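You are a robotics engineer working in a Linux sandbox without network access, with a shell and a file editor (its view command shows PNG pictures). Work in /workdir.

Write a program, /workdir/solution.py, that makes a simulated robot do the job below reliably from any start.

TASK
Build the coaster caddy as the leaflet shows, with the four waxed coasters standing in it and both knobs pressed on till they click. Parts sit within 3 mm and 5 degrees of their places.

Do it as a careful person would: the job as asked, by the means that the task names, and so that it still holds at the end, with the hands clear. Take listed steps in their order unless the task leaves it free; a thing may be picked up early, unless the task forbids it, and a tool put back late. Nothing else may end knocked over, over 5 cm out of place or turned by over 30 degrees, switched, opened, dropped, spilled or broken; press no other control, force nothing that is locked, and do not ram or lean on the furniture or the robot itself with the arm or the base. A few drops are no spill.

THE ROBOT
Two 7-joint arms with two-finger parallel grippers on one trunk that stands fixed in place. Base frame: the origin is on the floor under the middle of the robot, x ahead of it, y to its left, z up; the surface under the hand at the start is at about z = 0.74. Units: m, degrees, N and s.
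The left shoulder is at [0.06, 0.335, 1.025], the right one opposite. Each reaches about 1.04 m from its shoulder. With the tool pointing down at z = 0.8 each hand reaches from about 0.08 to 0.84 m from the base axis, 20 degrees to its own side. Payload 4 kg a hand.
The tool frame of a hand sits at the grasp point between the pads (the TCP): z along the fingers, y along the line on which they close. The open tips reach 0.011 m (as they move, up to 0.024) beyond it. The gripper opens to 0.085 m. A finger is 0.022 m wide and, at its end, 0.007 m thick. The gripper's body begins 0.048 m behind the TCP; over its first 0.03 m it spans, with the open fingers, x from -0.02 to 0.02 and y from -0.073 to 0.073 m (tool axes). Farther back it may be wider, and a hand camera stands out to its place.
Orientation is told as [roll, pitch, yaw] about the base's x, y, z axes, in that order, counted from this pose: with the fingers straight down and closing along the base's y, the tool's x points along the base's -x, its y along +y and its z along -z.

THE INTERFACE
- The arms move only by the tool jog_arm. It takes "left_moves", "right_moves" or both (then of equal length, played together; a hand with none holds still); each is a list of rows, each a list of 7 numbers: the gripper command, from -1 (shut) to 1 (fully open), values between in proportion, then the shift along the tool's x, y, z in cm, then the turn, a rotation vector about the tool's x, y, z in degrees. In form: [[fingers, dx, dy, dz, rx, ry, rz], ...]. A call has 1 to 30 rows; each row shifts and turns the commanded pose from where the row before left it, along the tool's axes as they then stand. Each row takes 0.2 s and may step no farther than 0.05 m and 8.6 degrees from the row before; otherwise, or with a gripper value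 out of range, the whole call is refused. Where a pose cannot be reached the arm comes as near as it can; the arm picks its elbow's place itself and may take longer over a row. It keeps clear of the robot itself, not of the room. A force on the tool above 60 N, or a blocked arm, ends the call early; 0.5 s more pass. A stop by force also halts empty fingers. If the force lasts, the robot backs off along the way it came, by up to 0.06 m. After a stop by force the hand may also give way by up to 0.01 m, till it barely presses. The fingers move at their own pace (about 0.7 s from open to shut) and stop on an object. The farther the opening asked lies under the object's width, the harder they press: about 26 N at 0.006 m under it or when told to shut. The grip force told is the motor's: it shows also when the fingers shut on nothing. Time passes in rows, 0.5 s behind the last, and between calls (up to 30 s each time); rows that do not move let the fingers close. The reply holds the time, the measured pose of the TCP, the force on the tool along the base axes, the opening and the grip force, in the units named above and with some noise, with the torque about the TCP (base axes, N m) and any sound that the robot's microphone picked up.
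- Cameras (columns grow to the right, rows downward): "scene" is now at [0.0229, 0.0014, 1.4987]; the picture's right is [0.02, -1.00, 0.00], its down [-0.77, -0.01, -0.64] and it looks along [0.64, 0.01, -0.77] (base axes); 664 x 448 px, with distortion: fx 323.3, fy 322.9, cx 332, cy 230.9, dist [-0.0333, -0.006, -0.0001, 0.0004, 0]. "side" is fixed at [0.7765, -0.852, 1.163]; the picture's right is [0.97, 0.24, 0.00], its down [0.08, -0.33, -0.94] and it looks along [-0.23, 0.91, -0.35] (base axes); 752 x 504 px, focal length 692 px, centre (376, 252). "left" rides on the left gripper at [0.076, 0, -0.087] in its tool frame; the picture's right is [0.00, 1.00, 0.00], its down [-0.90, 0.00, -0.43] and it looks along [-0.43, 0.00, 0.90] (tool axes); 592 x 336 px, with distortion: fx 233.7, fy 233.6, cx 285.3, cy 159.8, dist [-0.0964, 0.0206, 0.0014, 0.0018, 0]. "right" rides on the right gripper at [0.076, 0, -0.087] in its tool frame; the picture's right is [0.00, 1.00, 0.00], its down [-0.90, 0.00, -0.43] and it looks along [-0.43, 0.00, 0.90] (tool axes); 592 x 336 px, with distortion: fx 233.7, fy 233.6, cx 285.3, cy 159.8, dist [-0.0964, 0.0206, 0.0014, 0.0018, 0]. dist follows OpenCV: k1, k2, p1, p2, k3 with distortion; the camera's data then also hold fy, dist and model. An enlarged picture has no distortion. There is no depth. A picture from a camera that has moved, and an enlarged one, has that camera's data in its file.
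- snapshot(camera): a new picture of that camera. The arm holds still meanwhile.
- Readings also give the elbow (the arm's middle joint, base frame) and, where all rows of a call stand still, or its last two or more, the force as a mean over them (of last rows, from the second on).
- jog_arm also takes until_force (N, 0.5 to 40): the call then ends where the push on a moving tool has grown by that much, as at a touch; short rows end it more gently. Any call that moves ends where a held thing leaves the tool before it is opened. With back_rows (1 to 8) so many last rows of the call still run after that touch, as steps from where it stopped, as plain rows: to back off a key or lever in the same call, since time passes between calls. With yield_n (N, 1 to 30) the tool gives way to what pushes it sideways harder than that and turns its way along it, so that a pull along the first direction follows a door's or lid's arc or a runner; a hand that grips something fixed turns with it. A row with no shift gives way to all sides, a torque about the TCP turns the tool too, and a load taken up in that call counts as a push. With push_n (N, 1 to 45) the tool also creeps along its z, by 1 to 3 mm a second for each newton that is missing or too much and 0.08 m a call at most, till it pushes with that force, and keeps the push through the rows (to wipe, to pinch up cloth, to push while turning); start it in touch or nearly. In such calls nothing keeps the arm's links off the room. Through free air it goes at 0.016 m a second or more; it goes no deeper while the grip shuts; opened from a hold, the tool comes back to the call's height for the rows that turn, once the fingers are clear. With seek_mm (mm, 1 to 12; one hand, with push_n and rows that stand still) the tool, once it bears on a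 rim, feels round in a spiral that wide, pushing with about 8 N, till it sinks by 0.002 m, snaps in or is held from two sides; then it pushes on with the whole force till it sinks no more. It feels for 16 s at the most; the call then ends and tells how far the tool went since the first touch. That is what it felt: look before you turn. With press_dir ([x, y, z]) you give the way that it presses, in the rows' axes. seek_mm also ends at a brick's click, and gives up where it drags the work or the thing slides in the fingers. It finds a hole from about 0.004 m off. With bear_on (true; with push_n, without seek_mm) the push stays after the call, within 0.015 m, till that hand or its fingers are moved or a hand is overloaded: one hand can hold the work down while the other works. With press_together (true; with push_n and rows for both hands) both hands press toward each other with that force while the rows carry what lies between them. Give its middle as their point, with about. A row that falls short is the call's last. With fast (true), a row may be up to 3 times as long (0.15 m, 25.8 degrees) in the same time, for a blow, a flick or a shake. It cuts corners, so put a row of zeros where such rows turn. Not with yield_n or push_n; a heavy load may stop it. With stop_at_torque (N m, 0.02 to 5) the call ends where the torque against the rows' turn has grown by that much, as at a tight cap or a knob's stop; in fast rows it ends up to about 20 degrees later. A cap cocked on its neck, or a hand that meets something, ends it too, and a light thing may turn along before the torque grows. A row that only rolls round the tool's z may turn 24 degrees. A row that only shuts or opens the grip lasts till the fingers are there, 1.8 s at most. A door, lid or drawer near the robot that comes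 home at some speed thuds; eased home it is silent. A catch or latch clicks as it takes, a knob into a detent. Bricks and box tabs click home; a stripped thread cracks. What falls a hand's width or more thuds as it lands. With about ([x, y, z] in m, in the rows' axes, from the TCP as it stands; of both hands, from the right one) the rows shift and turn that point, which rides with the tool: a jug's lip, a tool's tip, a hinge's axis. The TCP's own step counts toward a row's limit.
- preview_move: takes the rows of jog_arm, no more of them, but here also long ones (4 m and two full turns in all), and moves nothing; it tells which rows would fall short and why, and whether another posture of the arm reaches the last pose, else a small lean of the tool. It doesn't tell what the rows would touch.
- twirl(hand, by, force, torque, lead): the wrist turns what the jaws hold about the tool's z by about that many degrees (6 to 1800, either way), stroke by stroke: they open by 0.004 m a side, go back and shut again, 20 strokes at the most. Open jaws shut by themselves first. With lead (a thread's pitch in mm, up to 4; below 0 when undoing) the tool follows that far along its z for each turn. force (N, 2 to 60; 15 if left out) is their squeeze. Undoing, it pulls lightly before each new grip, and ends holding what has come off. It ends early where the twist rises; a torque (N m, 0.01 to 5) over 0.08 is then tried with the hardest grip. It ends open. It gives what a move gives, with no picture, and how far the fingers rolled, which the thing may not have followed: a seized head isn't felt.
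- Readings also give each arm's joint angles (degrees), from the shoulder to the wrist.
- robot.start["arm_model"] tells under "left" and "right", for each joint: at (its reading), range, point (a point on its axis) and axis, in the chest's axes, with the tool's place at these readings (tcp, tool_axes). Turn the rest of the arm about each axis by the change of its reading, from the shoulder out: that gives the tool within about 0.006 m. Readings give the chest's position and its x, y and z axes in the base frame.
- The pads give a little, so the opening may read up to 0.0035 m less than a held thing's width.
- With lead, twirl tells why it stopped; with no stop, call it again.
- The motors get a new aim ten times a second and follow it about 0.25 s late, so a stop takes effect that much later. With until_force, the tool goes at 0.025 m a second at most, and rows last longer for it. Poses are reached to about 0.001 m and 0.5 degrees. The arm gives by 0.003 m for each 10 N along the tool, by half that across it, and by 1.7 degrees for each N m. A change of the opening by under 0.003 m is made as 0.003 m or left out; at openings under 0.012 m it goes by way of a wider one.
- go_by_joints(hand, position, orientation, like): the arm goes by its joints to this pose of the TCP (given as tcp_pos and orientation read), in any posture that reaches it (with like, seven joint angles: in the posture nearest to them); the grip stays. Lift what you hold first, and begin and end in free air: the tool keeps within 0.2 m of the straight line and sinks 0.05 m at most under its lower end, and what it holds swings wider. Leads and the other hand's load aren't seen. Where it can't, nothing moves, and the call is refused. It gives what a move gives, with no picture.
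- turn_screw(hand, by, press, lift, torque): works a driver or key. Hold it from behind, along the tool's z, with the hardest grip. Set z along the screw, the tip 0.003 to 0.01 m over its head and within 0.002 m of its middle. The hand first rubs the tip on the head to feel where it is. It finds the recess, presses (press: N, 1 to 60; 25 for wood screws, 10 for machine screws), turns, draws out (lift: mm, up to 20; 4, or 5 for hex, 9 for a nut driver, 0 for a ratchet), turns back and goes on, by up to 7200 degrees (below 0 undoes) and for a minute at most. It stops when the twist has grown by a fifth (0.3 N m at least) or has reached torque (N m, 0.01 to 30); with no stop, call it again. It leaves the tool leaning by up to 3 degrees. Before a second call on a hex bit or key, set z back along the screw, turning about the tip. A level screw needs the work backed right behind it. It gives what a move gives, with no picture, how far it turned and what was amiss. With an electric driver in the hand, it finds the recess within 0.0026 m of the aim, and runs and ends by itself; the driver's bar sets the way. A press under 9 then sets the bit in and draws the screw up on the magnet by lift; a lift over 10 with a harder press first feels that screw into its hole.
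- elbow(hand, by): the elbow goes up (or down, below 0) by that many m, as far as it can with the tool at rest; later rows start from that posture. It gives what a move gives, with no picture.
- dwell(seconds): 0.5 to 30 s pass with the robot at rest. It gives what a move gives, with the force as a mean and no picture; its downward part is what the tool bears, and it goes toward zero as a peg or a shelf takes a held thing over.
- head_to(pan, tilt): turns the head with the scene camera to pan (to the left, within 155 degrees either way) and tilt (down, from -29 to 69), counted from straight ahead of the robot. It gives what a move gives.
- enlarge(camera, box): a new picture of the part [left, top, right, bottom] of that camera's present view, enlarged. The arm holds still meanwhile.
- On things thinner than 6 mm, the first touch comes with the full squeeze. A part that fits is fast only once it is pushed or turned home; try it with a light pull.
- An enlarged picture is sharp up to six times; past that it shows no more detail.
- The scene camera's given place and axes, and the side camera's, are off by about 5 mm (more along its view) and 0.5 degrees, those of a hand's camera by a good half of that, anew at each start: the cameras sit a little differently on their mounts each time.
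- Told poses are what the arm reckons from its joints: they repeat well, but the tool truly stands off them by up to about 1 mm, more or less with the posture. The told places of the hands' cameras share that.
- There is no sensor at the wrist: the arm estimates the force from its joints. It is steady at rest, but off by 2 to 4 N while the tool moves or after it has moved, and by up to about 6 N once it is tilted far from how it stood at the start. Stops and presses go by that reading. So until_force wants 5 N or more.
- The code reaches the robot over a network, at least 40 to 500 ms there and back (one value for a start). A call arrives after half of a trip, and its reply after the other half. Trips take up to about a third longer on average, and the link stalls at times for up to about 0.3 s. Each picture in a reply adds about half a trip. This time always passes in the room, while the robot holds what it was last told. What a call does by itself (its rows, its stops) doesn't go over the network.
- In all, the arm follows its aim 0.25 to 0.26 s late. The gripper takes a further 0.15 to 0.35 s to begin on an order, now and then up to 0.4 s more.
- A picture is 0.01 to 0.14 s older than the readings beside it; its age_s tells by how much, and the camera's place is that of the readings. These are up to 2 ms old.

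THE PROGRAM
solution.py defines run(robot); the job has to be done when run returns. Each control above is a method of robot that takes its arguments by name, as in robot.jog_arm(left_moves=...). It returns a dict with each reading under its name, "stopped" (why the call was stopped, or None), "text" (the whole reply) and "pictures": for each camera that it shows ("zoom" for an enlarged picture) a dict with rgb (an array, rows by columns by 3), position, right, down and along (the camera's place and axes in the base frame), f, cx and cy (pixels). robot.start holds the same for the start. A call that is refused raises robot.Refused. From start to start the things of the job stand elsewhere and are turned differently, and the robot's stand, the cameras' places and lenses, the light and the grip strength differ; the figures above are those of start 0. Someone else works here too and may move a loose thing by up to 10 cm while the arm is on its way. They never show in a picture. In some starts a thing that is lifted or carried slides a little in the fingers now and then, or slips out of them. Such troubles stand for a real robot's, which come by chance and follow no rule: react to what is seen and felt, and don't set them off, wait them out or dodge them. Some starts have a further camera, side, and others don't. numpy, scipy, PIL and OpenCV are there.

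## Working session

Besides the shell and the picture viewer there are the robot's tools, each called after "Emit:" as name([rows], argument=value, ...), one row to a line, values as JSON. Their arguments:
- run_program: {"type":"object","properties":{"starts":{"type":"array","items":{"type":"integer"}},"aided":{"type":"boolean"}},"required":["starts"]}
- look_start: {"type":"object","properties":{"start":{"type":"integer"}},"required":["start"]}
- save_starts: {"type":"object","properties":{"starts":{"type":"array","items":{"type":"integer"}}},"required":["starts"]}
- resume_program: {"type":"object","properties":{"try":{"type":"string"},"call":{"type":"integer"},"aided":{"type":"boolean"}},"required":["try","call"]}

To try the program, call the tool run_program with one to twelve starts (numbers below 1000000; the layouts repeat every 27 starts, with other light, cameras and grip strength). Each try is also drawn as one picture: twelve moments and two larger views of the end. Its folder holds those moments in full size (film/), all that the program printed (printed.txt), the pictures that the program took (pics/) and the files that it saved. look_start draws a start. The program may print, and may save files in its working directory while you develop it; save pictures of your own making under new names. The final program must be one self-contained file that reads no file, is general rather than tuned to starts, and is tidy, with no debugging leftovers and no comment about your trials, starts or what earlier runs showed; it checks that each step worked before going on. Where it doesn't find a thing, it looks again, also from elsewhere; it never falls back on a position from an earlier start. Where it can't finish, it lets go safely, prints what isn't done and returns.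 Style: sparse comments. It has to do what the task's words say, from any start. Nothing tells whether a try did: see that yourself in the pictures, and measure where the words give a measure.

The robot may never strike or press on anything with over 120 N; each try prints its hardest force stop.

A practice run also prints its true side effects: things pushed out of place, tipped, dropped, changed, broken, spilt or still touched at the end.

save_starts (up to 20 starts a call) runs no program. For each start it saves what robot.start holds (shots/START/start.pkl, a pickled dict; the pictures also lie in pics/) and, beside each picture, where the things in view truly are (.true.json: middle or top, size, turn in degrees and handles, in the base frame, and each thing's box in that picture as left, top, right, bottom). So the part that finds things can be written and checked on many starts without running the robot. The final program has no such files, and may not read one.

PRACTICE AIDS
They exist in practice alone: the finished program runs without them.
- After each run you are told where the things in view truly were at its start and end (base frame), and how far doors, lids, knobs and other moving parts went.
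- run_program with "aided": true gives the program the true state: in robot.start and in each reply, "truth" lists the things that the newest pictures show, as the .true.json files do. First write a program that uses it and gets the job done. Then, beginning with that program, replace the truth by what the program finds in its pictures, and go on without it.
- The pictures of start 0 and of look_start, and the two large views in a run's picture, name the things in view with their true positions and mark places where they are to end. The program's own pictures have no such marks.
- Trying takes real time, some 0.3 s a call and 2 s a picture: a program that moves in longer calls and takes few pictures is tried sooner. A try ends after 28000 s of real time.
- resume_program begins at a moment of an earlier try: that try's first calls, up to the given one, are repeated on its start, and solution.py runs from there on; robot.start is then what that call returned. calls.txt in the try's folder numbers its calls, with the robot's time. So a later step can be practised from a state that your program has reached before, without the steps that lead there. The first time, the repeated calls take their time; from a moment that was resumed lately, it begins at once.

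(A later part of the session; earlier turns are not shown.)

```bash
cd /workdir && cat dev/p2_vision.py; cat dev/dbg.py | head -120
```

```text
# ---------------------------------------------------------------- pictures

BENCH = np.array([(x, y, TABLE) for x in np.arange(0.16, 1.0, 0.007) for y in np.arange(-0.66, 0.46, 0.007)])


def camera_pose(position, right, down, along):
    T = pose(position)
    T[:3, :3] = Rotation.from_matrix(np.transpose([right, down, along])).as_matrix()
    return T


def tones_of(rgb):
    """Brightness, redness and yellowness, such that their differences don't depend on the light."""
    r, g, b = np.moveaxis(np.log(rgb), -1, 0)
    return np.stack([g, 2 * (r - g), g - b], -1)


class Picture:
    def __init__(self, data, T=None, hand=Shape()):
        self.data, self.hand = data, hand
        self.T = camera_pose(data["position"], data["right"], data["down"], data["along"]) if T is None else T
        self.focal = np.array([data["f"], data.get("fy") or data["f"]])
        self.middle = np.array([data["cx"], data["cy"]]) - 0.5
        self.lens = np.zeros(5) if data.get("dist") is None else np.asarray(data["dist"], float)
        self.rgb = cv2.GaussianBlur(np.asarray(data["rgb"], np.float32), (0, 0), 0.7) + 8
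        self.size = np.array(self.rgb.shape[1::-1])
        self.tones = tones_of(self.rgb)

    @property
    def eye(self):
        return self.T[:3, 3]

    def project(self, points):
        v = (points - self.eye) @ self.T[:3, :3]
        depth = np.maximum(v[..., 2], 1e-3)
        x, y = v[..., 0] / depth, v[..., 1] / depth
        k1, k2, p1, p2, k3 = self.lens
        r = np.minimum(x * x + y * y, 2.5)
        gain = 1 + r * (k1 + r * (k2 + r * k3))
        bent = [x * gain + 2 * p1 * x * y + p2 * (r + 2 * x * x), y * gain + p1 * (r + 2 * y * y) + 2 * p2 * x * y]
        return np.stack(bent, -1) * self.focal + self.middle

    def rays(self, pixels):
        flat = cv2.undistortPoints(((pixels - self.middle) / self.focal)[:, None], np.eye(3), self.lens)[:, 0]
        return np.c_[flat, np.ones(len(flat))] @ self.T[:3, :3].T

    def inside(self, pixels, margin=3):
        return ((pixels >= margin) & (pixels <= self.size - 1 - margin)).all(-1)

    def pixel_size(self, point):
        return (point - self.eye) @ self.T[:3, 2] / self.focal[0]

    def hidden(self, points, screens):
        hidden = np.zeros(len(points), bool)
        for solid in self.hand.solids + screens.solids:
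            hidden |= solid.hides(points, self.eye)
        return hidden

    def visible(self, shape, screens):
        """The marks of a placed shape that this camera sees, moved onto their bevels."""
        m = shape.marks
        view = self.eye - m["at"]
        f1, f2 = (m["n1"] * view).sum(1), (m["n2"] * view).sum(1)
        outline = f1 * f2 < 0
        keep = outline | ((f1 > 0) & (f2 > 0) & ~m["smooth"])
        keep &= self.inside(self.project(m["at"])) & (abs((unit(view) * m["along"]).sum(1)) < 0.97)
        m, f1, f2, outline = m[keep], f1[keep], f2[keep], outline[keep]
        blocked = self.hidden(m["at"] + (m["n1"] + m["n2"]) * 0.0004, screens + shape)
        back = np.where(outline, np.where((f1 > 0) == (f1 + f2 > 0), 1.0, 0.0), 0.5)[:, None]
        m["at"] -= m["bevel"][:, None] * (back * m["n1"] + (1 - back) * m["n2"])
        return m[~blocked]

    def normals(self, marks):
        """The marks' pixels, and the directions along and across their edges there."""
        pixels = self.project(marks["at"])
        along = (self.project(marks["at"] + marks["along"] * MM) - pixels)
        return pixels, along, unit(along)[:, ::-1] * [1, -1]

    def edges_near(self, marks, reach):
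        """Offsets (pixels) and strengths of the tone changes across each mark."""
        pixels, along, across = self.normals(marks)
        offsets = np.arange(-reach - 1.5, reach + 1.6, 0.5)
        line = pixels[:, None] + offsets[:, None] * across[:, None]
        rgb = sum(sample(self.rgb, line + k * along[:, None]) for k in (-1.0, -0.5, 0.0, 0.5, 1.0)) / 5
        tones = tones_of(rgb)
        change = norm(tones[:, 2:] - tones[:, :-2])
        slope = change * (rgb[:, 2:] + rgb[:, :-2]).mean(-1)
        left, mid, right = slope[:, :-2], slope[:, 1:-1], slope[:, 2:]
        peak = (mid > left) & (mid >= right)
        exact = offsets[2:-2] + 0.25 * (left - right) / np.minimum(left - 2 * mid + right, -1e-9)
        return across, np.where(peak, exact, 0.0), np.where(peak, change[:, 1:-1], 0.0)

    @cached_property
    def edges(self):
        """How clearly an edge of each of eight directions runs through each pixel."""
        gx, gy = (cv2.Sobel(self.tones, cv2.CV_32F, *d, scale=0.125) for d in ((1, 0), (0, 1)))
        xx, xy, yy = (gx * gx).sum(2), (gx * gy).sum(2), (gy * gy).sum(2)
        energy = xx + yy + 1e-9
        clear = energy / (energy + 0.035 ** 2)
        return np.array([clear * ((xx * np.cos(a) ** 2 + 2 * xy * np.cos(a) * np.sin(a) + yy * np.sin(a) ** 2) / energy) ** 4
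                         for a in np.arange(8) * np.pi / 8], np.float32)

    def depth(self, shape):
        """How far ahead each pixel meets the hand or this shape."""
        rays = self.rays(np.indices(self.size).T.reshape(-1, 2)).reshape(*self.size[::-1], 3)
        depth = np.full(rays.shape[:2], 9.0, np.float32)
        for solid in self.hand.solids + shape.solids:
            near = self.without(np.ones_like(depth), Shape([solid]), False) == 0
            slope = rays[near] @ solid.planes[:, :3].T
            enter = np.where(slope < -1e-6, (solid.planes[:, :3] @ self.eye + solid.planes[:, 3]) / -np.minimum(slope, -1e-6), 0)
            depth[near] = np.minimum(depth[near], enter.max(1))
        return depth

    @cached_property
    def woods(self):
        """How much each pixel looks like pale wood or walnut, judged against the green bench."""
        pixels = self.project(BENCH)
        tones = sample(self.tones, pixels[None, self.inside(pixels)])[0]
        tones = tones[tones[:, 0] > np.percentile(tones[:, 0], 30)]
        bench = np.median(tones[tones[:, 1] <= np.percentile(tones[:, 1], 15)], 0)
        red, yellow = (self.tones[..., 1] - bench[1]) / 2, self.tones[..., 2] - bench[2]
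        overexposed = ramp(self.rgb[..., 0], 250, 258)
        wood = np.maximum(ramp(red, 0.15, 0.25), overexposed) * ramp(yellow, 0.0, 0.1) * ramp(red, 0.85, 0.7)
        return {"pale": wood * ramp(red - yellow, 0.22, 0.14) * ramp(yellow, 1.1, 0.9),
                "walnut": wood * ramp(red - yellow, 0.1, 0.18) * ramp(red, 0.28, 0.38)}

    def without(self, image, shape, hand=True):
        image = image.copy()
        for solid in self.hand.solids * hand + shape.solids:
            ahead = solid.wire[self.pixel_size(solid.wire) > 2e-5]
            if len(ahead) > 2:
                cv2.fillConvexPoly(image, cv2.convexHull(self.project(ahead).clip(-3000, 3000).astype(np.int32)), 0)
        return image


def ramp(values, zero, one):
    return np.clip((values - zero) / (one - zero), 0, 1).astype(np.float32)


def widened(layers, blur):
    disc = cv2.getStructuringElement(cv2.MORPH_ELLIPSE, (2 * int(round(blur / 2)) + 1,) * 2)
    return np.array([cv2.GaussianBlur(cv2.dilate(layer, disc), (0, 0), blur / 2) for layer in layers])


def direction_of(x, y):
    return np.rint(np.arctan2(y, x) * np.float32(8 / np.pi)).astype(np.int32) & 7


def sample(image, pixels):
    parts = np.array_split(pixels.astype(np.float32), len(pixels) // 30000 + 1)
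    return np.concatenate([cv2.remap(image, p[..., 0], p[..., 1], cv2.INTER_LINEAR, borderMode=cv2.BORDER_REPLICATE) for p in parts])


# ---------------------------------------------------------------- fitting

def spread(x, y, z, roll, pitch, yaw):
    """Standard deviations of a pose along its own axes, from mm and degrees."""
    return np.maximum(np.r_[np.array([x, y, z]) * MM, np.radians([roll, pitch, yaw])], 1e-6)


@dataclass
class Guess:
    """A shape at a pose that a fit may change by about its spread."""
    shape: Shape
    T: np.ndarray
    spread: np.ndarray
    change: np.ndarray = field(default_factory=lambda: np.zeros(6))
    support: float = 0.0
    match: float = 0.0
    seen: int = 0
    score: float = 0.0

    def placed(self):
        return self.shape.moved(self.T)


def measure(picture, T, placed, screens, window):
    """For each visible mark: pixels per twist of T, then its edge's offset and strength, noise, window and share."""
    marks = picture.visible(placed, screens)
    if not len(marks):
        return np.zeros((0, 11))
    at, axes = marks["at"], T[:3, :3]
    size = picture.pixel_size(at)
    width = np.maximum(window / size, 1.2)
    across, found, strength = picture.edges_near(marks, min(np.ceil(2 * np.median(width)), 40))
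    best = np.arange(len(marks)), (np.sqrt(strength) * np.exp(-0.5 * (found / width[:, None]) ** 2)).argmax(1)
    here = picture.project(at)
    slopes = np.stack([((picture.project(at + d) - here) * across).sum(1) / 1e-4 for d in np.eye(3) * 1e-4], 1)
    return np.c_[slopes @ axes, np.cross(at - T[:3, 3], slopes) @ axes, found[best], strength[best],
                 np.hypot(0.25, 0.00025 / size), width, marks["share"]]


def fit(pictures, guess, screens=Shape(), reach=0.004):
    """Moves the guess till its edges lie on the pictures' edges."""
    prior = guess.spread ** -2.0
    for window in [reach * 0.55 ** k for k in range(9) if reach * 0.55 ** k > 0.001] + [0.001, 0.0008]:
        placed = guess.placed()
        table = np.vstack([measure(picture, guess.T, placed, screens, window) for picture in pictures])
        levers, (found, strength, noise, width, share) = table[:, :6], table[:, 6:].T
        clear = strength ** 2 / (strength ** 2 + 0.03 ** 2)
        move = np.zeros(6)
        for soft in (3.0, 2.0, 1.5, 1.5):
            miss = (found - levers @ move) / (soft * np.maximum(noise, width / 3))
            weight = clear * share / noise ** 2 / (1 + miss ** 2) ** 2
            move = np.linalg.solve(levers.T @ (levers * weight[:, None]) + np.diag(prior),
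                                   levers.T @ (weight * found) - prior * guess.change)
        guess.T, guess.change = guess.T @ twist(move), guess.change + move
    guess.seen = len(table)
    if guess.seen:
        guess.support = np.mean((strength > 0.02) & (abs(found) < 2.5 * noise))
        guess.match = np.average(clear * np.exp(-0.25 * (found / noise) ** 2), weights=share)
    return guess


def search(picture, shape, T, span, turn, screens=Shape(), step=0.002):
    """The shift in T's own x and y, and the turn about its z, that best lay the shape on edges."""
    layers = widened(picture.edges, max(1.5, step / picture.pixel_size(T[:3, 3])))
    grid = np.arange(-int(span / step), int(span / step) + 1) * step
    shifts = np.array([(x, y, 0.0) for x in grid for y in grid if np.hypot(x, y) <= span]) @ T[:3, :3].T
    angle = np.degrees(1.5 * step / max(norm(shape.marks["at"][:, :2]).max(), step))
    best = (0.0, T)
    for yaw in np.arange(-int(turn / angle), int(turn / angle) + 1) * angle:
        turned = T @ pose(yaw=yaw)
        marks = picture.visible(shape.moved(turned), screens)
        if len(marks) < 6:
            continue
        marks = marks[::1 + len(marks) // 160]
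        layer = direction_of(*picture.normals(marks)[2].T)
        pixels = picture.project(marks["at"] + shifts[:, None]).round().astype(int)
        x, y = np.clip(pixels, 0, picture.size - 1).transpose(2, 0, 1)
        scores = (layers[layer, y, x] * picture.inside(pixels)) @ marks["share"] / marks["share"].sum()
        if scores.max() > best[0]:
            best = (scores.max(), shifted(turned, shifts[scores.argmax()]))
    return best


def probes(shape, off=0.013, level=True):
    """Points inside a shape, and a level ring or a whole shell round it."""
    corners = shape.points()
    cloud = np.random.default_rng(0).uniform(corners.min(0) - 0.02, corners.max(0) + 0.02, (6000, 3))
    core = cloud[shape.distance(cloud) < -0.002][:60]
    if level:
        cloud[:, 2] = core[:, 2].mean()
    return core, cloud[abs(shape.distance(cloud) - off) < 0.003][:40]


def likeness(picture, image, points, places):
    pixels = picture.project(points + places[:, None])
    return (sample(image, pixels) * picture.inside(pixels, 0)).mean(1)


def detect(picture, shape, wood, rest, screens, body=None, turn=180):
    """The best fit of a shape that lies anywhere on the bench as rest shows, or None.

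    The body is the part of the shape that is made of that wood. Its colour
    proposes poses, and the edges judge them.
    """
    image = picture.without(picture.woods[wood], screens)
    core, ring = probes((body or shape).moved(rest))
    places = BENCH - (0, 0, TABLE)
    pixels = picture.project(places + core.mean(0))
    near = sample(cv2.dilate(image, np.ones((9, 9))), pixels[None])[0]
    places = places[(near > 0.5) & picture.inside(pixels)]
    proposals = []
    for yaw in np.arange(0, turn, 6) if len(places) else []:
        R = pose(yaw=yaw)
        scores = likeness(picture, image, apply(R, core), places) - 0.6 * likeness(picture, image, apply(R, ring), places)
        proposals += [(scores[i], pose(places[i], yaw)) for i in np.argsort(-scores)[:40] if scores[i] > 0.3]
    best, tried = None, []
    for _, P in sorted(proposals, key=lambda proposal: -proposal[0]):
        if len(tried) < 5 and all(d > 0.02 or 20 < a < turn - 20 for d, a in (gap(P, Q) for Q in tried)):
            tried.append(P)
            guess = refit(picture, shape, P @ rest, screens, 0.012, 8 if turn > 6 else 0)
            colour = likeness(picture, image, apply(guess.T @ inverse(rest), core), np.zeros((1, 3)))[0]
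            guess.score = guess.support * colour
            if guess.seen > 8 and guess.score > (best.score if best else 0.4):
                best = guess
    return best


def refit(picture, shape, T, screens, span, turn):
    """Fits a shape that lies level, within this span and turn of T."""
    upright = pose(T[:3, 3])
    guess = Guess(shape.moved(inverse(upright) @ T), upright, spread(5, 5, 0.7, 0.2, 0.2, 2 if turn else 0))
    if span:
        guess.T = search(picture, guess.shape, upright, span, turn, screens)[1]
    fit([picture], guess, screens, 0.003)
    guess.shape, guess.T = shape, pose((*guess.T[:2, 3], T[2, 3]), heading(guess.T)) @ inverse(upright) @ T
    return guess


def shown(picture, shape, screens):
    """The share of a placed shape that nothing hides."""
    core = probes(shape)[0]
    return np.mean(picture.inside(picture.project(core), 10) & ~picture.hidden(core, screens))


def wood_share(picture, shape, wood, screens):
    core = probes(shape)[0]
    core = core[picture.inside(picture.project(core)) & ~picture.hidden(core, screens)]
    return likeness(picture, picture.woods[wood], core, np.zeros((1, 3)))[0] if len(core) > 5 else 0.0


class Watch:
    """The outline of a held part's ends as it shows just after the grasp."""

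    def __init__(self, picture, placed, screens):
        marks = picture.visible(placed, screens)
        view = picture.eye - marks["at"]
        marks = marks[(marks["n1"] * view).sum(1) * (marks["n2"] * view).sum(1) < 0]
        pixels, _, across = picture.normals(marks)
        sink = ((picture.project(marks["at"] - MM * UP) - pixels) * across).sum(1)
        inward = ((picture.project(marks["at"] - MM * (marks["n1"] + marks["n2"])) - pixels) * across).sum(1)
        _, found, strength = picture.edges_near(marks, 3)
        best = np.arange(len(marks)), strength.argmax(1)
        self.ends = Shape(marks=[marks]).moved(inverse(picture.T))
        self.at, self.sink, self.inward = found[best], sink, np.sign(inward)
        self.weight = (sink * self.inward > 0.5) * abs(sink) * marks["share"] * ramp(strength[best], 0.03, 0.1)

    def slid(self, picture, allowed):
        """Whether a later picture shows that they have sunk by more than the allowed mm."""
        if self.weight.sum() < 0.3:
            return False
        marks = self.ends.moved(picture.T).marks
        across, found, strength = picture.edges_near(marks, 14)
        sunk = (found - self.at[:, None]) / np.where(self.weight > 0, self.sink, 1)[:, None]
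        edge_there = (strength * ((sunk > -1.5) & (sunk < allowed))).max(1) > 0.03
        within = picture.project(marks["at"]) + across * (self.at + allowed * self.sink + 2 * self.inward)[:, None]
        wood_there = sample(picture.woods["pale"] + picture.woods["walnut"], within[None])[0]
        return min(np.average(there, weights=self.weight) for there in (edge_there, wood_there)) < 0.25


class Evidence:
    """Rates many poses of a part at once, by the edges and the wood in a picture that known things don't explain."""

    def __init__(self, picture, shape, wood, screens, same_wood):
        self.picture, self.depth = picture, picture.depth(screens).ravel()
        known, marks = np.zeros_like(picture.edges), picture.visible(screens, Shape())
        pixels, along, across = picture.normals(marks)
        for turn, step in product((-1, 0, 1), (-1.3, 0, 1.3)):
            x, y = np.clip(pixels + step * along, 0, picture.size - 1).round().astype(int).T
            known[(direction_of(*across.T) + turn) % 8, y, x] = 1
        self.edges = picture.edges * (1 - 0.8 * np.array([cv2.dilate(layer, np.ones((5, 5))) for layer in known]))
        wood = cv2.morphologyEx(picture.woods[wood], cv2.MORPH_CLOSE, np.ones((7, 7)))
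        self.new = cv2.erode(picture.without(wood, same_wood), np.ones((3, 3)))
        self.wood = np.maximum(wood, ramp(picture.rgb[..., 1], 55, 40))  # shaded faces have no colour
        weights = np.cumsum(shape.marks["share"] * np.where(shape.marks["smooth"], 0.1, 1.0))
        marks = shape.marks[np.searchsorted(weights, np.linspace(0.5, 71.5, 72) / 72 * weights[-1])]
        self.at, self.along, self.n1, self.n2 = (marks[name].T.astype(np.float32) for name in ("at", "along", "n1", "n2"))
        self.sharp = ~marks["smooth"]

    def focus(self, blur):
        layers = widened(self.edges, blur)
        self.layers = (layers - cv2.GaussianBlur(layers.mean(0), (0, 0), 8) - 0.1).ravel()
        wood, new = widened([self.wood, self.new], blur + 3)
        self.colour = (wood - 1 + 0.15 * new).ravel()

    def rate(self, poses):
        picture = self.picture
        seen = (inverse(picture.T) @ poses).astype(np.float32)
        R, t = seen[:, :3, :3], seen[:, :3, 3:]
        (x, y, z), (u, v, w) = (R @ self.at + t).swapaxes(0, 1), (R @ self.along).swapaxes(0, 1)
        eye = -(R * t).sum(1)
        f1, f2 = (eye @ n > (n * self.at).sum(0) for n in (self.n1, self.n2))
        x, y = x / np.maximum(z, 0.01), y / np.maximum(z, 0.01)
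        r = np.minimum(x * x + y * y, 2.5)
        gain = 1 + r * (float(picture.lens[0]) + r * float(picture.lens[1]))
        i, j = ((a * gain * float(f) + float(c + 0.5)).astype(np.int32) for a, f, c in zip((x, y), picture.focal, picture.middle))
        width, height = picture.size.tolist()
        index = (j * width + i).clip(0, width * height - 1)
        free = (i > 0) & (i < width) & (j > 0) & (j < height) & (z < self.depth.take(index) + 0.004)
        edge = self.layers.take(direction_of(v - y * w, x * w - u) * (width * height) + index)
        facing = (f1 ^ f2) | (f1 & self.sharp)
        return (self.colour.take(index) * free).mean(1) + (edge * (facing & free)).sum(1) / (facing.sum(1) + 2)


def climb(evidence, poses):
    """The best poses that random steps from these lead to, best first."""
    rate = lambda poses: np.concatenate([sum(e.rate(part) for e in evidence) for part in np.array_split(poses, len(poses) // 500 + 1)])
    for blur, keep, rounds in ((6, 3000, 15), (4, 1000, 50), (2.5, 250, 100), (1.5, 60, 100)):
        for e in evidence:
            e.focus(blur)
        scores = rate(poses)
        order = np.argsort(-scores)
        cells = np.floor(poses[order, :3, 1:].reshape(-1, 9) / np.tile((0.3, 0.3, 0.008), 3))
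        order = order[np.sort(np.unique(cells, axis=0, return_index=True)[1])[:keep]]
        poses, scores = poses[order], scores[order]
        for _ in range(rounds):
            steps = RANDOM.normal(size=(len(poses), 6)) * (RANDOM.random((len(poses), 6)) < 0.5) * spread(*[blur] * 6)
            tries = poses.copy()
            tries[:, :3, 3] += (poses[:, :3, :3] @ steps[:, :3, None])[..., 0]
            tries[:, :3, :3] = poses[:, :3, :3] @ Rotation.from_rotvec(steps[:, 3:]).as_matrix()
            new = rate(tries)
            poses[new > scores], scores = tries[new > scores], np.maximum(scores, new)
    return poses[np.argsort(-scores)]


def locate(pictures, shape, wood, starts, screens, same_wood):
    """The best fit of a part that lies in any way, from pictures of several sides and poses to start from."""
    centre = pose(shape.middle())
    centred = shape.moved(inverse(centre))
    evidence = [Evidence(picture, centred, wood, screens, same_wood) for picture in pictures]

    def tried(T):
        guess = fit(pictures, Guess(centred, T, spread(5, 5, 5, 8, 5, 5)), screens, 0.003)
        guess.score = np.mean([e.rate(guess.T[None]) for e in evidence]) * guess.match ** 0.5
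        return guess

    chosen = []
    for T in climb(evidence, starts @ centre):
        chosen += [T] if len(chosen) < 6 and all(centred.apart(T, other) > 0.005 for other in chosen) else []
    guesses = sorted(map(tried, chosen), key=lambda guess: -guess.score)
    guesses += [tried(guess.T @ pose(yaw=yaw, roll=roll)) for guess, yaw, roll in product(guesses[:2], (0, 180), range(0, 360, 45))]
    best = max(guesses, key=lambda guess: guess.score)
    best.shape, best.T = shape, best.T @ inverse(centre)
    return best


def engraving(pictures, T, screens):
    """For the two faces of a coaster, how much of a pattern shows there; None for a hidden face."""
    grid = np.array([(x, 0, z) for x in range(-36, 37, 2) for z in range(12, 84, 2)]) * MM
    amounts = []
    for side in (-1, 1):
        face, best = apply(T, grid + (0, side * 0.0075, 0)), (0.25, None)
        for picture in pictures:
            pixels = picture.project(face)
            free = picture.inside(pixels) & ~picture.hidden(face, screens)
            view = free.mean() * unit(picture.eye - face.mean(0)) @ T[:3, 1] * side
            if view > best[0]:
                best = (view, np.ptp(np.percentile(sample(picture.tones, pixels[None, free])[0, :, 0], (10, 80))))
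        amounts.append(best[1])
    return amounts


# ---- development hooks (not part of the final program)
import pickle, time, traceback
_L = open("log.txt", "w")
_T0 = time.time()
np.set_printoptions(precision=2, suppress=True, linewidth=220)
def LOG(*a):
    print("%4.0f" % (time.time() - _T0), *a, file=_L, flush=True)
def _show(v): return np.r_[v[:3] * 1000, np.degrees(v[3:])]
def _p(T): return "(%.1f %.1f %.1f | %s)" % (*(T[:3, 3] * 1000), np.round(Rotation.from_matrix(T[:3, :3]).as_euler("xyz", degrees=True), 1))
_N = [0, 0]
_JOB = [None]
class _Spy:
    def __init__(s, robot):
        s._r = robot; s.start = robot.start; s.Refused = robot.Refused; s.truth = robot.start.get("truth")
    def __getattr__(s, name):
        f = getattr(s._r, name)
        def call(**k):
            _N[0] += 1
            try:
                r = f(**k)
            except s.Refused as e:
                LOG("  #%d" % _N[0], name, "REFUSED", e); raise
            if name == "jog_arm":
                side = "left" if "left_moves" in k else "right"
                extra = {a: b for a, b in k.items() if not a.endswith("moves")}
                known = ("clock", "left_", "right_", "chest", "head", "left joints", "right joints")
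                rest = [l for l in r["text"].split("\n") if l.strip() and not l.startswith(known) and not l.startswith("truth")]
                LOG("  #%d t%.0f" % (_N[0], r["clock"]), side[0], len(k[side + "_moves"]), extra or "", r[side + "_tcp_pos"], r[side + "_orientation"], "F", r[side + "_force"], "w", r[side + "_gripper_width"], "J", np.round(r[side + "_joint angles"]).astype(int), "STOP" if r["stopped"] else "", " ".join(rest).replace("the force on the tool changed by as much as was asked; the commanded pose now lies on the row's line, as far along as the tool got", "F")[:400])
            elif name == "preview_move":
                LOG("  #%d" % _N[0], "preview", r["text"][:160].replace("\n", " "))
            elif name in ("snapshot", "enlarge"):
                s.truth = r.get("truth")
                LOG("  #%d" % _N[0], name, k.get("camera"))
            return r
        return call
def _wrap(cls, name, after):
    f = getattr(cls, name)
    def g(self, *a, **k):
        r = f(self, *a, **k); after(self, r, *a); return r
    setattr(cls, name, g)
def _state(tag, picture):
    job = _JOB[0]; b = job.bench
    st = dict(tag=tag, call=_N[0], data=picture.data, T=picture.T, hand=[(a.side, a.T, a.width) for a in job.arms], base=b.base, fixed=dict(b.fixed), rough=set(b.rough),
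              loose=[(p.kind.name, p.T, p.rough) for p in b.loose], fitted=[(p.kind.name, p.T) for p in b.fitted],
              held=job.holding and (job.holding.arm.side, job.holding.part.kind.name, job.holding.G), row=b.row, spot=job.spot, truth=job.robot.truth)
    pickle.dump(st, open("p%03d.pkl" % _N[0], "wb"))
_wrap(Arm, "look", lambda s, r: _state(s.side, r))
_wrap(Job, "overview", lambda s, r, *a: _state("scene", r))
_cal = Arm.calibrate
def _cal2(s, data):
    m = s.camera_match; _cal(s, data)
    if m != s.camera_match: LOG("calibrate", s.side, round(s.camera_match, 2), _show(untwist(inverse(CAMERA) @ s.camera)))
Arm.calibrate = _cal2
_wrap(Job, "choose", lambda s, r, *a: LOG("PLAN", r.part.kind.name, type(r.grip).__name__, r.arm.side, "cost %.2f" % r.cost, "part", _p(r.part.T), "grip", _p(r.grip.T @ DOWN), "rock %.0f" % gap(r.grip.rock, np.eye(4))[1], "seat", r.seat is not None and _p(r.seat), r.tilt))
_fit = fit
def fit(pictures, guess, *a, **k):
    r = _fit(pictures, guess, *a, **k)
    import sys
    caller = sys._getframe(1).f_code.co_name
    if caller == "refit": caller = sys._getframe(2).f_code.co_name
    if caller not in ("detect", "<genexpr>", "calibrate", "tried"):
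        LOG("    fit", caller, "sup %.2f m %.2f n %d" % (r.support, r.match, r.seen), "chg", _show(r.change), _p(r.T))
    return r
def _truth(s, r, *a):
    for t in s.robot.truth or []:
        if "caddy" in t["name"] and "leaflet" not in t["name"] or "waxed" in t["name"]:
            b = s.bench.base
            if norm(np.array(t["centre"][:2]) - b[:2, 3]) < 0.09:
                LOG("      true", t["name"], np.round(apply(inverse(b), t["centre"]) * 1000, 1), "yaw", round(wrap(t["yaw"] - heading(b)), 1), "tilt", t["tilt"])
_wrap(Job, "sits_right", _truth)
def _held_truth(s, r, *a):
    arm, part, G = a[0].arm, a[0].part, a[0].G
    mid = {"end piece": 0.071, "rail": 0.011, "coaster": 0.0475, "handle bar": 0.006, "knob": 0.011}[part.kind.name]
    c = apply(arm.T @ G, (0, 0, mid))
    ts = [t for t in s.robot.truth or [] if part.kind.name in t["name"]]
    if ts:
        t = min(ts, key=lambda t: norm(t["centre"] - c))
        bs = [u for u in s.robot.truth if u["name"] == "caddy base"]
        eb = (bs[0]["centre"] - apply(s.bench.base, (0, 0, -0.01))) if bs else np.zeros(3)
        LOG("      HELD true-believed", np.round((t["centre"] - c) @ (arm.T @ G)[:3, :3] * 1000, 1), "tilt", t["tilt"], "rel", np.round((t["centre"] - c - eb) @ (arm.T @ G)[:3, :3] * 1000, 1))
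_wrap(Watch, "slid", lambda s, r, *a: LOG("    SLIDE" if r else "    held", "[ %d ] weight %.2f" % (not r, s.weight.sum())))
_wrap(Arm, "go_home", lambda s, r, *a: LOG("NOTE home", s.side, s.joints, s.reply["stopped"], _p(s.T)))
_sight = Job.sight
def _sight2(self, plan):
    try: _sight(self, plan)
    finally: _held_truth(self, None, plan)
Job.sight = _sight2
def _touched(s, r, plan):
    LOG("NOTE touch", r); s.robot.snapshot(camera=plan.arm.side) if s.robot.truth else 0; _truth(s, r)
_wrap(Job, "press_from_above", _touched)
_wrap(Job, "pushes", lambda s, r, *a: LOG("NOTE pushes", [(e, _p(T @ DOWN)) for e, T in r]))
_wrap(Job, "standing", lambda s, r, *a: LOG("      at", r[0], "h %.1f" % (r[1] * 1000)))
_KINDS = {k.name: k for k in STEPS}
def _dump(job):
    b = job.bench
    pickle.dump(dict(base=b.base, fixed=b.fixed, rough=b.rough, row=b.row, keep_off=[(q.planes, q.wire) for q in b.keep_off.solids],
                     loose=[(p.kind.name, p.T, p.rough, p.stray) for p in b.loose], fitted=[(p.kind.name, p.T) for p in b.fitted], spot=job.spot,
                     arms=[(a.camera, a.aim, a.command) for a in job.arms]), open("s%03d.pkl" % _N[0], "wb"))
    LOG("STATE at call", _N[0])
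def _restore(job, st):
    b = job.bench
    b.base, b.fixed, b.rough, b.keep_off = st["base"], st["fixed"], st["rough"], Shape([Solid(*q) for q in st["keep_off"]])
    b.row = st["row"]
    job.spot = st.get("spot"); b.loose = [Part(_KINDS[n], *r) for n, *r in st["loose"]]; b.fitted = [Part(_KINDS[n], T) for n, T in st["fitted"]]
    for a, v in zip(job.arms, st["arms"]): a.camera, a.aim, a.command = v; a.camera_match = 1
_fit_one = Job.fit_one
def _fit_one2(self, kind):
    _dump(self); return _fit_one(self, kind)
Job.fit_one = _fit_one2
def _located(s, r, pictures, kind, spot):
    b = s
    LOG("LOCATED", kind.name, r, "loose", [(_p(p.T), np.round(p.middle() * 1000, 1)) for p in b.loose if p.stray], "fitted", len(b.fitted))
    LOG("      truth", [(t["centre"], t.get("yaw"), t.get("tilt")) for t in _JOB[0].robot.truth or [] if kind.name in t["name"]])
_wrap(Bench, "find_stray", _located)
_loc = locate
def locate(*a):
    r = _loc(*a); LOG("  locate", r and "score %.2f match %.2f n %d %s" % (r.score, r.match, r.seen, _p(r.T))); return r
_step = Job.do_step
```

```bash
cd /workdir && grep -n "knob" runs/047_start83/log.txt | cut -c1-200 | head -70; wc -l runs/047_start83/log.txt
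```

```text
481: 581 PLAN knob Grip right cost 4.48 part (894.6 -58.9 740.0 | [0. 0. 0.]) grip (-10.7 -6.2 28.1 | [   0.   36. -150.]) rock 0 seat (-66.0 0.0 144.0 | [   0.    0. -120.]) 0
494: 610 TROUBLE the knob slipped out
521: 642 LOCATED knob True loose [('(828.7 47.2 815.1 | [ 51.5   0.2 131.9])', array([835.1,  53. , 822. ]))] fitted 9
525: 648 PLAN knob Grip right cost 5.83 part (736.1 -93.1 740.0 | [ 0.  0. -0.]) grip (-3.8 2.2 29.1 | [  0.  12. 150.]) rock 0 seat (66.0 0.0 144.0 | [  0.   0. -60.]) 0
560: 712 PLAN knob Grip right cost 2.84 part (531.2 -95.8 740.0 | [ 0.  0. -0.]) grip (-4.4 0.0 29.1 | [  0. -12.   0.]) rock 0 seat (-66.0 0.0 144.0 | [   0.    0. -120.]) 0
731:1000 TROUBLE the knob didn't go home
740:1036 PLAN knob Grip right cost 2.59 part (566.8 -62.5 740.0 | [ 0.   0.  19.8]) grip (-7.4 4.3 29.2 | [  0. -24. -30.]) rock 0 seat (-66.0 0.0 144.0 | [  0.   0. -90.]) 0
756:1065 TROUBLE the knob slid in the fingers
767:1112 PLAN knob Grip right cost 2.63 part (693.9 -147.8 740.0 | [ 0.   0.  19.8]) grip (-4.3 7.4 29.2 | [  0. -24. -60.]) rock 0 seat (-66.0 0.0 144.0 | [  0.   0. -60.]) 0
782:1143 TROUBLE the knob slid in the fingers
793:1190 PLAN knob Grip right cost 2.63 part (693.9 -147.8 740.0 | [ 0.   0.  49.8]) grip (0.0 8.5 29.2 | [  0. -24. -90.]) rock 0 seat (-66.0 0.0 144.0 | [  0.   0. -30.]) 0
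964:1649 TROUBLE the knob didn't go home
973:1685 PLAN knob Grip right cost 2.64 part (693.9 -147.8 740.0 | [ 0.   0.  79.8]) grip (4.3 7.4 29.2 | [   0.  -24. -120.]) rock 0 seat (-66.0 0.0 144.0 | [0. 0. 0.]) 0
989:1714 TROUBLE the knob slid in the fingers
1000:1754 PLAN knob Grip right cost 2.63 part (693.9 -147.8 740.0 | [  0.    0.  109.8]) grip (7.4 4.3 29.2 | [   0.  -24. -150.]) rock 0 seat (-66.0 0.0 144.0 | [ 0.  0. 30.]) 0
1049:1842       true caddy knob [ 65.6   0.  155. ] yaw 100.6 tilt 0
1050:1842 TROUBLE the knob doesn't sit right
1080:1897 LOCATED knob True loose [('(841.1 42.8 809.1 | [ 37.1  -0.2 138.3])', array([845.5,  47.7, 817.9]))] fitted 10
1083:1897 TROUBLE the knob can't be reached
1153:1990 LOCATED knob True loose [('(864.6 93.5 900.7 | [33.7  0.1 76.8])', array([870.5,  92.1, 909.9]))] fitted 10
1156:1990 TROUBLE the knob can't be reached
1212:2040 LOCATED knob True loose [('(862.6 90.8 909.4 | [84.3  0.3 91.1])', array([873.6,  91. , 910.4]))] fitted 10
1215:2040 TROUBLE the knob can't be reached
1270:2079 LOCATED knob True loose [('(860.4 89.2 911.1 | [87.2  0.4 95.3])', array([871.4,  90.2, 911.6]))] fitted 10
1273:2079 TROUBLE the knob can't be reached
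1324:2113 LOCATED knob True loose [('(839.8 59.3 831.4 | [120.7   0.2 -44.7])', array([833.1,  52.6, 825.8]))] fitted 10
1327:2113 TROUBLE the knob can't be reached
1354:2137 LOCATED knob True loose [('(864.2 91.0 908.0 | [82.7  0.  91.4])', array([875.1,  91.3, 909.4]))] fitted 10
1357:2137 TROUBLE the knob can't be reached
1463:2238 LOCATED knob True loose [('(864.7 95.1 905.1 | [61.1 -0.2 77.4])', array([874.1,  93. , 910.4]))] fitted 10
1466:2238 TROUBLE the knob can't be reached
1472:2248 FINAL left [('caddy base', [0.651, 0.034, 0.75], 133.0, 0), ('waxed coaster', [0.677, 0.006, 0.793], 43.0, 90), ('waxed coaster', [0.659, 0.024, 0.793], 43.0, 90), ('waxed coaster', [0.642, 
1474:2250 FINAL right [('caddy base', [0.651, 0.034, 0.75], 133.0, 0), ('waxed coaster', [0.677, 0.006, 0.793], 43.0, 90), ('waxed coaster', [0.659, 0.024, 0.793], 43.0, 90), ('waxed coaster', [0.642,
1476:2251 FINAL scene [('caddy base', [0.651, 0.034, 0.75], 133.0, 0), ('waxed coaster', [0.677, 0.006, 0.793], 43.0, 90), ('waxed coaster', [0.659, 0.024, 0.793], 43.0, 90), ('waxed coaster', [0.642,
1477 runs/047_start83/log.txt
```

```bash
cd /workdir && sed -n 476,600p runs/047_start83/log.txt | cut -c1-230
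```

```text
 572 STATE at call 290
 577   #291 preview every row is in reach
 577   #292 t502 l 1  [0.643, 0.0354, 0.9933] [0.1, 12.1, 131.2] F [1.2, 0.7, -0.7] w 0.0503 J [  7  49 -45  54  31  75   7]  
 581   #293 t508 l 26  [0.1297, 0.75, 1.0797] [0.2, 0.3, 129.9] F [0.5, 0.5, -1.2] w 0.0852 J [-115   24  -53   80   19   86  113]  
 581   #294 preview every row is in reach
 581 PLAN knob Grip right cost 4.48 part (894.6 -58.9 740.0 | [0. 0. 0.]) grip (-10.7 -6.2 28.1 | [   0.   36. -150.]) rock 0 seat (-66.0 0.0 144.0 | [   0.    0. -120.]) 0
 582   #295 preview every row is in reach
 583   #296 t510 r 1  [0.1311, -0.7492, 1.0817] [0.1, 0.0, -129.8] F [-0.4, 0.1, 1.4] w 0.0852 J [-68  16  17  82  -5  83 135]  
 589   #297 t516 r 27  [0.8078, -0.1344, 0.8564] [1.4, 31.9, -147.6] F [-0.3, -0.6, 1.6] w 0.0852 J [ 10  54   0  65 -18  32  35]  
 591   #298 t518 r 3  [0.8835, -0.0645, 0.8366] [0.0, 36.2, -150.0] F [0.3, 0.6, 1.8] w 0.0852 J [ 15  68   3  41 -19  38  26]  
 594   #300 snapshot right
 594     fit check_part sup 1.00 m 0.96 n 16 chg [-0.25 -0.09  0.11  0.   -0.    0.  ] (894.4 -59.0 740.1 | [ 0. -0. -0.])
 594     fit check_part sup 1.00 m 0.96 n 16 chg [-0.25 -0.09  0.11  0.   -0.    0.  ] (894.4 -59.0 740.1 | [ 0. -0. -0.])
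 596   #301 t522 r 4  [0.8835, -0.0644, 0.8367] [0.0, 36.2, -150.0] F [-0.1, 0.4, 1.0] w 0.0364 J [ 15  68   3  41 -19  38  26]  
 600   #302 t525 r 14 {'until_force': 10} [0.883, -0.0642, 0.768] [0.0, 36.2, -150.0] F [-1.1, 1.6, 2.4] w 0.0364 J [ 15  73   1  42 -19  32  28]  
 601   #303 t526 r 2  [0.8831, -0.0641, 0.7683] [0.0, 36.2, -150.0] F [-1.0, 1.5, 2.3] w 0.0201 J [ 15  73   1  42 -19  32  28]  
 604   #305 snapshot right
 610   #306 t532 r 27  [0.7656, -0.0951, 0.8725] [-0.1, 36.2, -139.0] F [0.4, -0.4, 0.6] w 0.0 J [  5  50 -12  74 -20  26  47] STOP stopped in row 18 (right hand): the held thing left the tool; the commanded pose is now the measur
 610 TROUBLE the knob slipped out
 610   #307 preview every row is in reach
 611   #308 preview every row is in reach
 612   #309 t533 r 3  [0.7655, -0.0952, 0.9321] [-0.1, 36.1, -138.9] F [0.8, -0.1, 0.9] w 0.0 J [  6  46 -10  71 -19  33  43]  
 616   #310 t539 r 24  [0.7296, -0.1594, 0.9368] [0.1, -30.0, 57.7] F [0.3, 0.3, 1.2] w 0.0852 J [  15   46   23   68  -49   60 -101]  
 618   #312 snapshot right
 618   #313 preview every row is in reach
 619   #314 preview every row is in reach
 619   #315 t541 r 1  [0.7296, -0.1595, 0.937] [0.0, -30.0, 57.9] F [0.3, 0.3, 1.3] w 0.0852 J [  15   46   23   68  -49   60 -101]  
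 623   #316 t547 r 27  [0.6986, -0.1132, 0.9445] [16.7, 20.6, -118.8] F [0.1, 0.3, 1.4] w 0.0852 J [16 37 -3 79  2 38 39]  
 627   #317 t551 r 18  [0.6746, -0.0832, 0.9633] [-0.1, -30.0, -1.7] F [-0.2, 0.0, 1.2] w 0.0852 J [ 17  37 -20  80  40  45 123]  
 629   #319 snapshot right
 630   #320 preview every row is in reach
 630   #321 preview every row is in reach
 630   #322 t553 r 1  [0.6746, -0.0832, 0.9632] [0.0, -30.0, -1.9] F [-0.1, 0.0, 1.2] w 0.0852 J [ 17  37 -20  80  40  45 123]  
 632   #323 t554 r 3  [0.7308, -0.0852, 0.9543] [-0.1, -14.7, -1.7] F [1.7, 0.0, 0.7] w 0.0852 J [ 14  54 -26  44  30  74 145]  
 634   #325 snapshot right
 634   #326 preview every row is in reach
 634   #327 preview every row is in reach
 635   #328 t556 r 1  [0.7307, -0.0857, 0.9551] [-0.2, -14.9, -1.7] F [1.3, 0.4, 0.7] w 0.0852 J [ 14  54 -26  44  30  73 145]  
 636   #329 t558 r 5  [0.6905, -0.035, 0.964] [0.2, -30.2, -32.2] F [1.1, 0.2, 1.3] w 0.0852 J [ 33  50 -10  53  39  71  98]  
 638   #331 snapshot right
 638     fit check_base sup 0.91 m 0.66 n 918 chg [ 1.3  -0.4   0.51 -0.11 -0.06  0.24] (646.5 32.1 760.5 | [-0.1 -0.1  0.2])
 638     fit check_base sup 0.89 m 0.67 n 508 chg [ 0.78  0.02  0.99 -0.1  -0.01 -0.24] (647.3 32.1 761.0 | [-0.1 -0.  -0.2])
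 638     fit check_base sup 0.91 m 0.74 n 204 chg [-0.33 -0.73  1.13  0.   -0.2   0.19] (647.0 31.3 761.1 | [ 0.  -0.2  0.2])
 638     fit check_base sup 0.93 m 0.74 n 172 chg [-0.08 -0.14  0.96 -0.2   0.18 -0.18] (646.9 31.2 761.0 | [-0.2  0.2 -0.2])
 642   locate score 0.16 match 0.48 n 101 (828.7 47.2 815.1 | [12.1 50.5 57.5])
 642 LOCATED knob True loose [('(828.7 47.2 815.1 | [ 51.5   0.2 131.9])', array([835.1,  53. , 822. ]))] fitted 9
 642       truth [([0.736, -0.094, 0.751], 158.0, 0), ([0.533, -0.093, 0.75], -70.0, 90)]
 642 STATE at call 331
 648   #332 preview every row is in reach
 648 PLAN knob Grip right cost 5.83 part (736.1 -93.1 740.0 | [ 0.  0. -0.]) grip (-3.8 2.2 29.1 | [  0.  12. 150.]) rock 0 seat (66.0 0.0 144.0 | [  0.   0. -60.]) 0
 649   #333 preview every row is in reach
 650   #334 t566 r 1  [0.6902, -0.0346, 0.964] [0.3, -30.2, -32.2] F [1.6, -0.3, 1.4] w 0.0852 J [ 33  50 -10  53  38  71  98]  
 654   #335 t572 r 26  [0.7322, -0.0913, 0.9239] [-0.1, 11.9, 149.8] F [1.0, 0.3, 2.0] w 0.0852 J [ 26  59  10  35   0  80 -52]  
 656   #337 snapshot right
 656     fit check_base sup 0.84 m 0.63 n 515 chg [-0.56  0.93  0.51 -0.15 -0.13  0.1 ] (646.3 32.1 760.5 | [-0.1 -0.1  0.1])
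 656     fit check_part sup 1.00 m 0.89 n 16 chg [ 0.11 -0.09 -0.32  0.02  0.04 -0.  ] (736.2 -93.2 739.7 | [0. 0. 0.])
 656     fit check_part sup 1.00 m 0.89 n 16 chg [ 0.11 -0.09 -0.32  0.02  0.04 -0.  ] (736.2 -93.2 739.7 | [0. 0. 0.])
 656     fit check_part sup 0.75 m 0.54 n 24 chg [ 1.25 -0.3   0.14  0.   -0.03  0.  ] (829.9 46.9 815.3 | [ 0. -0. -0.])
 656     fit check_part sup 0.75 m 0.54 n 24 chg [ 1.25 -0.3   0.14  0.   -0.03  0.  ] (829.9 46.9 815.3 | [ 0. -0. -0.])
 657   #338 t574 r 4  [0.7322, -0.091, 0.919] [-0.1, 11.9, 150.0] F [1.2, 0.1, 2.0] w 0.0355 J [ 26  59  10  35   0  79 -52]  
 662   #339 t580 r 27 {'until_force': 10} [0.7316, -0.0903, 0.7876] [-0.1, 11.8, 150.0] F [0.8, 1.0, 2.3] w 0.0355 J [ 27  65  10  47   0  62 -53]  
 663   #340 t582 r 4 {'until_force': 10} [0.7318, -0.0907, 0.7683] [0.0, 11.8, 150.0] F [-0.7, 1.3, 1.6] w 0.0355 J [ 27  66  10  47   0  60 -54]  
 664   #341 t583 r 2  [0.7315, -0.0907, 0.7692] [-0.1, 11.8, 150.0] F [0.2, 0.8, 2.0] w 0.0196 J [ 27  66  10  47   0  60 -54]  
 667   #343 snapshot right
 674   #344 t590 r 27  [0.5827, -0.0551, 0.7986] [0.0, 11.8, -138.7] F [0.5, -1.3, 1.2] w 0.0196 J [ 16  47 -16  87  16  36   3]  
 679   #345 t594 r 17  [0.5987, 0.0787, 0.9674] [0.0, 11.8, -138.8] F [0.2, -0.4, 0.9] w 0.0196 J [ 30  47 -16  52  12  70  -2]  
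 680   #346 t595 r 1 {'until_force': 9} [0.5983, 0.0786, 0.9673] [0.0, 11.8, -138.7] F [0.6, -0.8, 1.4] w 0.0196 J [ 30  47 -16  52  12  70  -2]  
 682   #348 snapshot right
 682     held [ 1 ] weight 3.54
 682     fit sight sup 0.93 m 0.62 n 14 chg [-0.    0.04 -0.    0.   -0.    0.  ] (598.3 78.6 967.3 | [-180.   -11.8   41.3])
 683     fit check_base sup 0.86 m 0.66 n 695 chg [0.33 0.02 0.86 0.07 0.04 0.14] (646.7 32.2 760.9 | [0.1 0.  0.1])
 683       HELD true-believed [-0.2  0.3 -0.1] tilt 0 rel [ 0.2 -0.3 -0.1]
 685   #349 t599 r 10 {'until_force': 7} [0.5985, 0.0781, 0.9458] [0.0, 11.8, -138.7] F [0.9, 1.1, 1.2] w 0.0196 J [ 30  48 -16  55  13  67  -2]  
 685       at [-0.28  0.46] h 12.6
 689   #350 t602 r 17 {'until_force': 7} [0.5993, 0.0785, 0.942] [0.0, 11.8, -138.7] F [0.4, 1.2, 0.8] w 0.0196 J [ 30  48 -16  55  13  66  -2] STOP stopped in row 11 (right hand): F
 689       at [ 0.36 -0.17] h 8.8
 694   #351 t605 r 16 {'until_force': 7} [0.5987, 0.0781, 0.9347] [0.0, 11.9, -138.7] F [0.7, 0.7, 3.0] w 0.0196 J [ 30  48 -16  56  13  65  -2] STOP stopped in row 15 (right hand): F
 694       at [-0.17  0.24] h 1.5
 697   #352 t607 r 5 {'until_force': 12} [0.5988, 0.0777, 0.9344] [0.0, 12.3, -138.7] F [-0.3, 1.0, 7.0] w 0.0196 J [ 30  48 -16  57  13  64  -2]  
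 700   #353 t609 r 9 {'until_force': 22} [0.5987, 0.0781, 0.9327] [0.1, 12.7, -138.8] F [-1.8, 0.0, 15.5] w 0.0196 J [ 30  48 -16  58  13  63  -3]  heard: snap
 702   #354 t611 r 2  [0.5986, 0.0779, 0.9327] [0.1, 12.7, -138.8] F [0.4, 1.5, 0.6] w 0.032 J [ 30  47 -16  58  13  63  -3]  
 705   #355 t613 r 9  [0.5983, 0.0776, 0.991] [0.0, 12.1, -138.8] F [1.1, -0.9, -0.6] w 0.032 J [ 30  46 -16  50  12  73  -2]  
 705 STATE at call 355
 712   #356 preview every row is in reach
 712 PLAN knob Grip right cost 2.84 part (531.2 -95.8 740.0 | [ 0.  0. -0.]) grip (-4.4 0.0 29.1 | [  0. -12.   0.]) rock 0 seat (-66.0 0.0 144.0 | [   0.    0. -120.]) 0
 713   #357 preview every row is in reach
 713   #358 t619 r 1  [0.5985, 0.0774, 0.9905] [0.0, 12.0, -138.8] F [1.0, -1.1, -0.7] w 0.032 J [ 30  46 -16  50  12  73  -2]  
 716   #359 t624 r 21  [0.5266, -0.0964, 0.8373] [-0.2, -11.9, 0.3] F [1.6, 0.4, 0.6] w 0.0852 J [  5  43 -39  99  48  46 111]  
 717   #361 snapshot right
 717     fit check_base sup 0.88 m 0.73 n 451 chg [ 0.67 -0.11  0.47  0.08 -0.11 -0.15] (647.3 32.0 760.5 | [ 0.1 -0.1 -0.2])
 717     fit check_part sup 0.69 m 0.59 n 26 chg [ 2.04  3.26  0.25  0.01  0.02 -0.  ] (533.2 -92.6 740.2 | [ 0.  0. -0.])
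 717     fit check_part sup 0.65 m 0.59 n 26 chg [ 0.07  1.25  0.21  0.01  0.02 -0.  ] (533.3 -92.6 740.2 | [ 0.  0. -0.])
 718   #362 t627 r 4  [0.5294, -0.0929, 0.8377] [-0.2, -11.9, 0.2] F [-0.2, -1.2, 1.1] w 0.0355 J [  6  43 -39  98  48  46 111]  
 720   #363 t630 r 14 {'until_force': 10} [0.529, -0.0929, 0.7693] [-0.2, -11.9, 0.2] F [1.5, 0.6, 1.6] w 0.0355 J [ 10  49 -33 101  55  38 104]  
 722   #364 t631 r 2  [0.529, -0.0929, 0.7692] [-0.2, -11.9, 0.2] F [1.5, 0.6, 1.6] w 0.0196 J [ 10  49 -33 101  55  38 104]  
 724   #366 snapshot right
 730   #367 t638 r 24  [0.6871, -0.0183, 0.967] [-0.2, -11.7, 11.3] F [0.8, -0.7, 0.2] w 0.0196 J [ 15  57 -45  42  43  81 148]  
 731   #368 t639 r 1 {'until_force': 9} [0.6872, -0.0183, 0.9671] [-0.2, -11.7, 11.2] F [1.1, -0.4, 0.0] w 0.0196 J [ 15  57 -45  42  43  81 148]  
 733   #370 snapshot right
 733     held [ 1 ] weight 2.22
 733     fit sight sup 0.59 m 0.38 n 17 chg [-0.    0.45 -0.   -0.12 -0.    0.  ] (687.1 -17.9 967.0 | [-179.9   11.7 -168.8])
 733     fit check_base sup 0.86 m 0.69 n 536 chg [-0.85 -0.32  0.66 -0.03  0.18  0.2 ] (646.5 31.7 760.7 | [-0.   0.2  0.2])
 733       HELD true-believed [-6.5 -0.7 -0.8] tilt 88 rel [-6.1 -1.  -0.8]
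 736   #371 t643 r 10 {'until_force': 7} [0.6863, -0.0192, 0.9449] [-0.2, -11.6, 11.2] F [1.0, 0.0, 1.4] w 0.0196 J [ 14  57 -45  45  43  78 146]  
 736       at [ 0.06 -0.25] h 11.7
 739   #372 t645 r 16 {'until_force': 7} [0.6861, -0.019, 0.9433] [-0.2, -11.6, 11.2] F [0.9, 0.3, 1.9] w 0.0196 J [ 14  57 -45  45  43  78 146] STOP stopped in row 10 (right hand): F
 739       at [-0.1  -0.02] h 10.1
 743   #373 t648 r 17 {'until_force': 7} [0.6861, -0.0187, 0.9433] [-0.2, -11.6, 11.2] F [-0.4, 1.1, 2.0] w 0.0196 J [ 14  57 -44  45  43  78 146] STOP stopped in row 11 (right hand): F
 743       at [-0.04  0.28] h 10.1
 747   #374 t651 r 17 {'until_force': 7} [0.6884, -0.0192, 0.9434] [-0.2, -11.6, 11.2] F [-0.4, 0.1, 1.4] w 0.0196 J [ 14  57 -44  45  42  78 147] STOP stopped in row 11 (right hand): F
 747       at [ 2.12 -0.67] h 10.2
 751   #375 t654 r 18 {'until_force': 7} [0.6865, -0.0196, 0.9434] [-0.1, -12.0, 11.3] F [0.6, 0.3, 2.1] w 0.0196 J [ 14  57 -44  46  42  77 146] STOP stopped in row 12 (right hand): F
 751       at [ 0.38 -0.63] h 10.2
 755   #376 t656 r 17 {'until_force': 7} [0.6851, -0.0197, 0.9434] [0.0, -12.1, 11.3] F [1.2, -0.7, 0.7] w 0.0196 J [ 14  56 -44  47  42  76 146] STOP stopped in row 11 (right hand): F
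 755       at [-0.96 -0.4 ] h 10.2
 759   #377 t659 r 18 {'until_force': 7} [0.6863, -0.0182, 0.9433] [0.0, -12.0, 11.3] F [0.4, 0.3, 2.1] w 0.0196 J [ 14  57 -44  46  42  77 146] STOP stopped in row 11 (right hand): F
 759       at [0.46 0.84] h 10.1
 763   #378 t662 r 17 {'until_force': 7} [0.6855, -0.0182, 0.9433] [0.0, -12.0, 11.3] F [-0.1, -0.1, 1.8] w 0.0196 J [ 14  57 -44  46  42  77 146] STOP stopped in row 11 (right hand): F
 763       at [-0.32  0.99] h 10.1
 767   #379 t665 r 18 {'until_force': 7} [0.6848, -0.021, 0.9433] [0.0, -12.0, 11.3] F [1.1, 0.2, 0.6] w 0.0196 J [ 14  56 -44  47  42  76 146] STOP stopped in row 12 (right hand): F
 767       at [-1.56 -1.61] h 10.1
 770   #380 t668 r 17 {'until_force': 7} [0.6859, -0.021, 0.9431] [0.0, -12.0, 11.3] F [-0.9, 0.9, 2.3] w 0.0196 J [ 14  56 -44  47  42  76 146] STOP stopped in row 10 (right hand): F
 770       at [-0.49 -1.83] h 9.9
 775   #381 t671 r 18 {'until_force': 7} [0.6882, -0.0184, 0.9433] [0.0, -12.1, 11.3] F [0.1, 0.1, 1.3] w 0.0196 J [ 14  57 -43  46  42  77 147] STOP stopped in row 12 (right hand): F
 775       at [2.34 0.26] h 10.1
```

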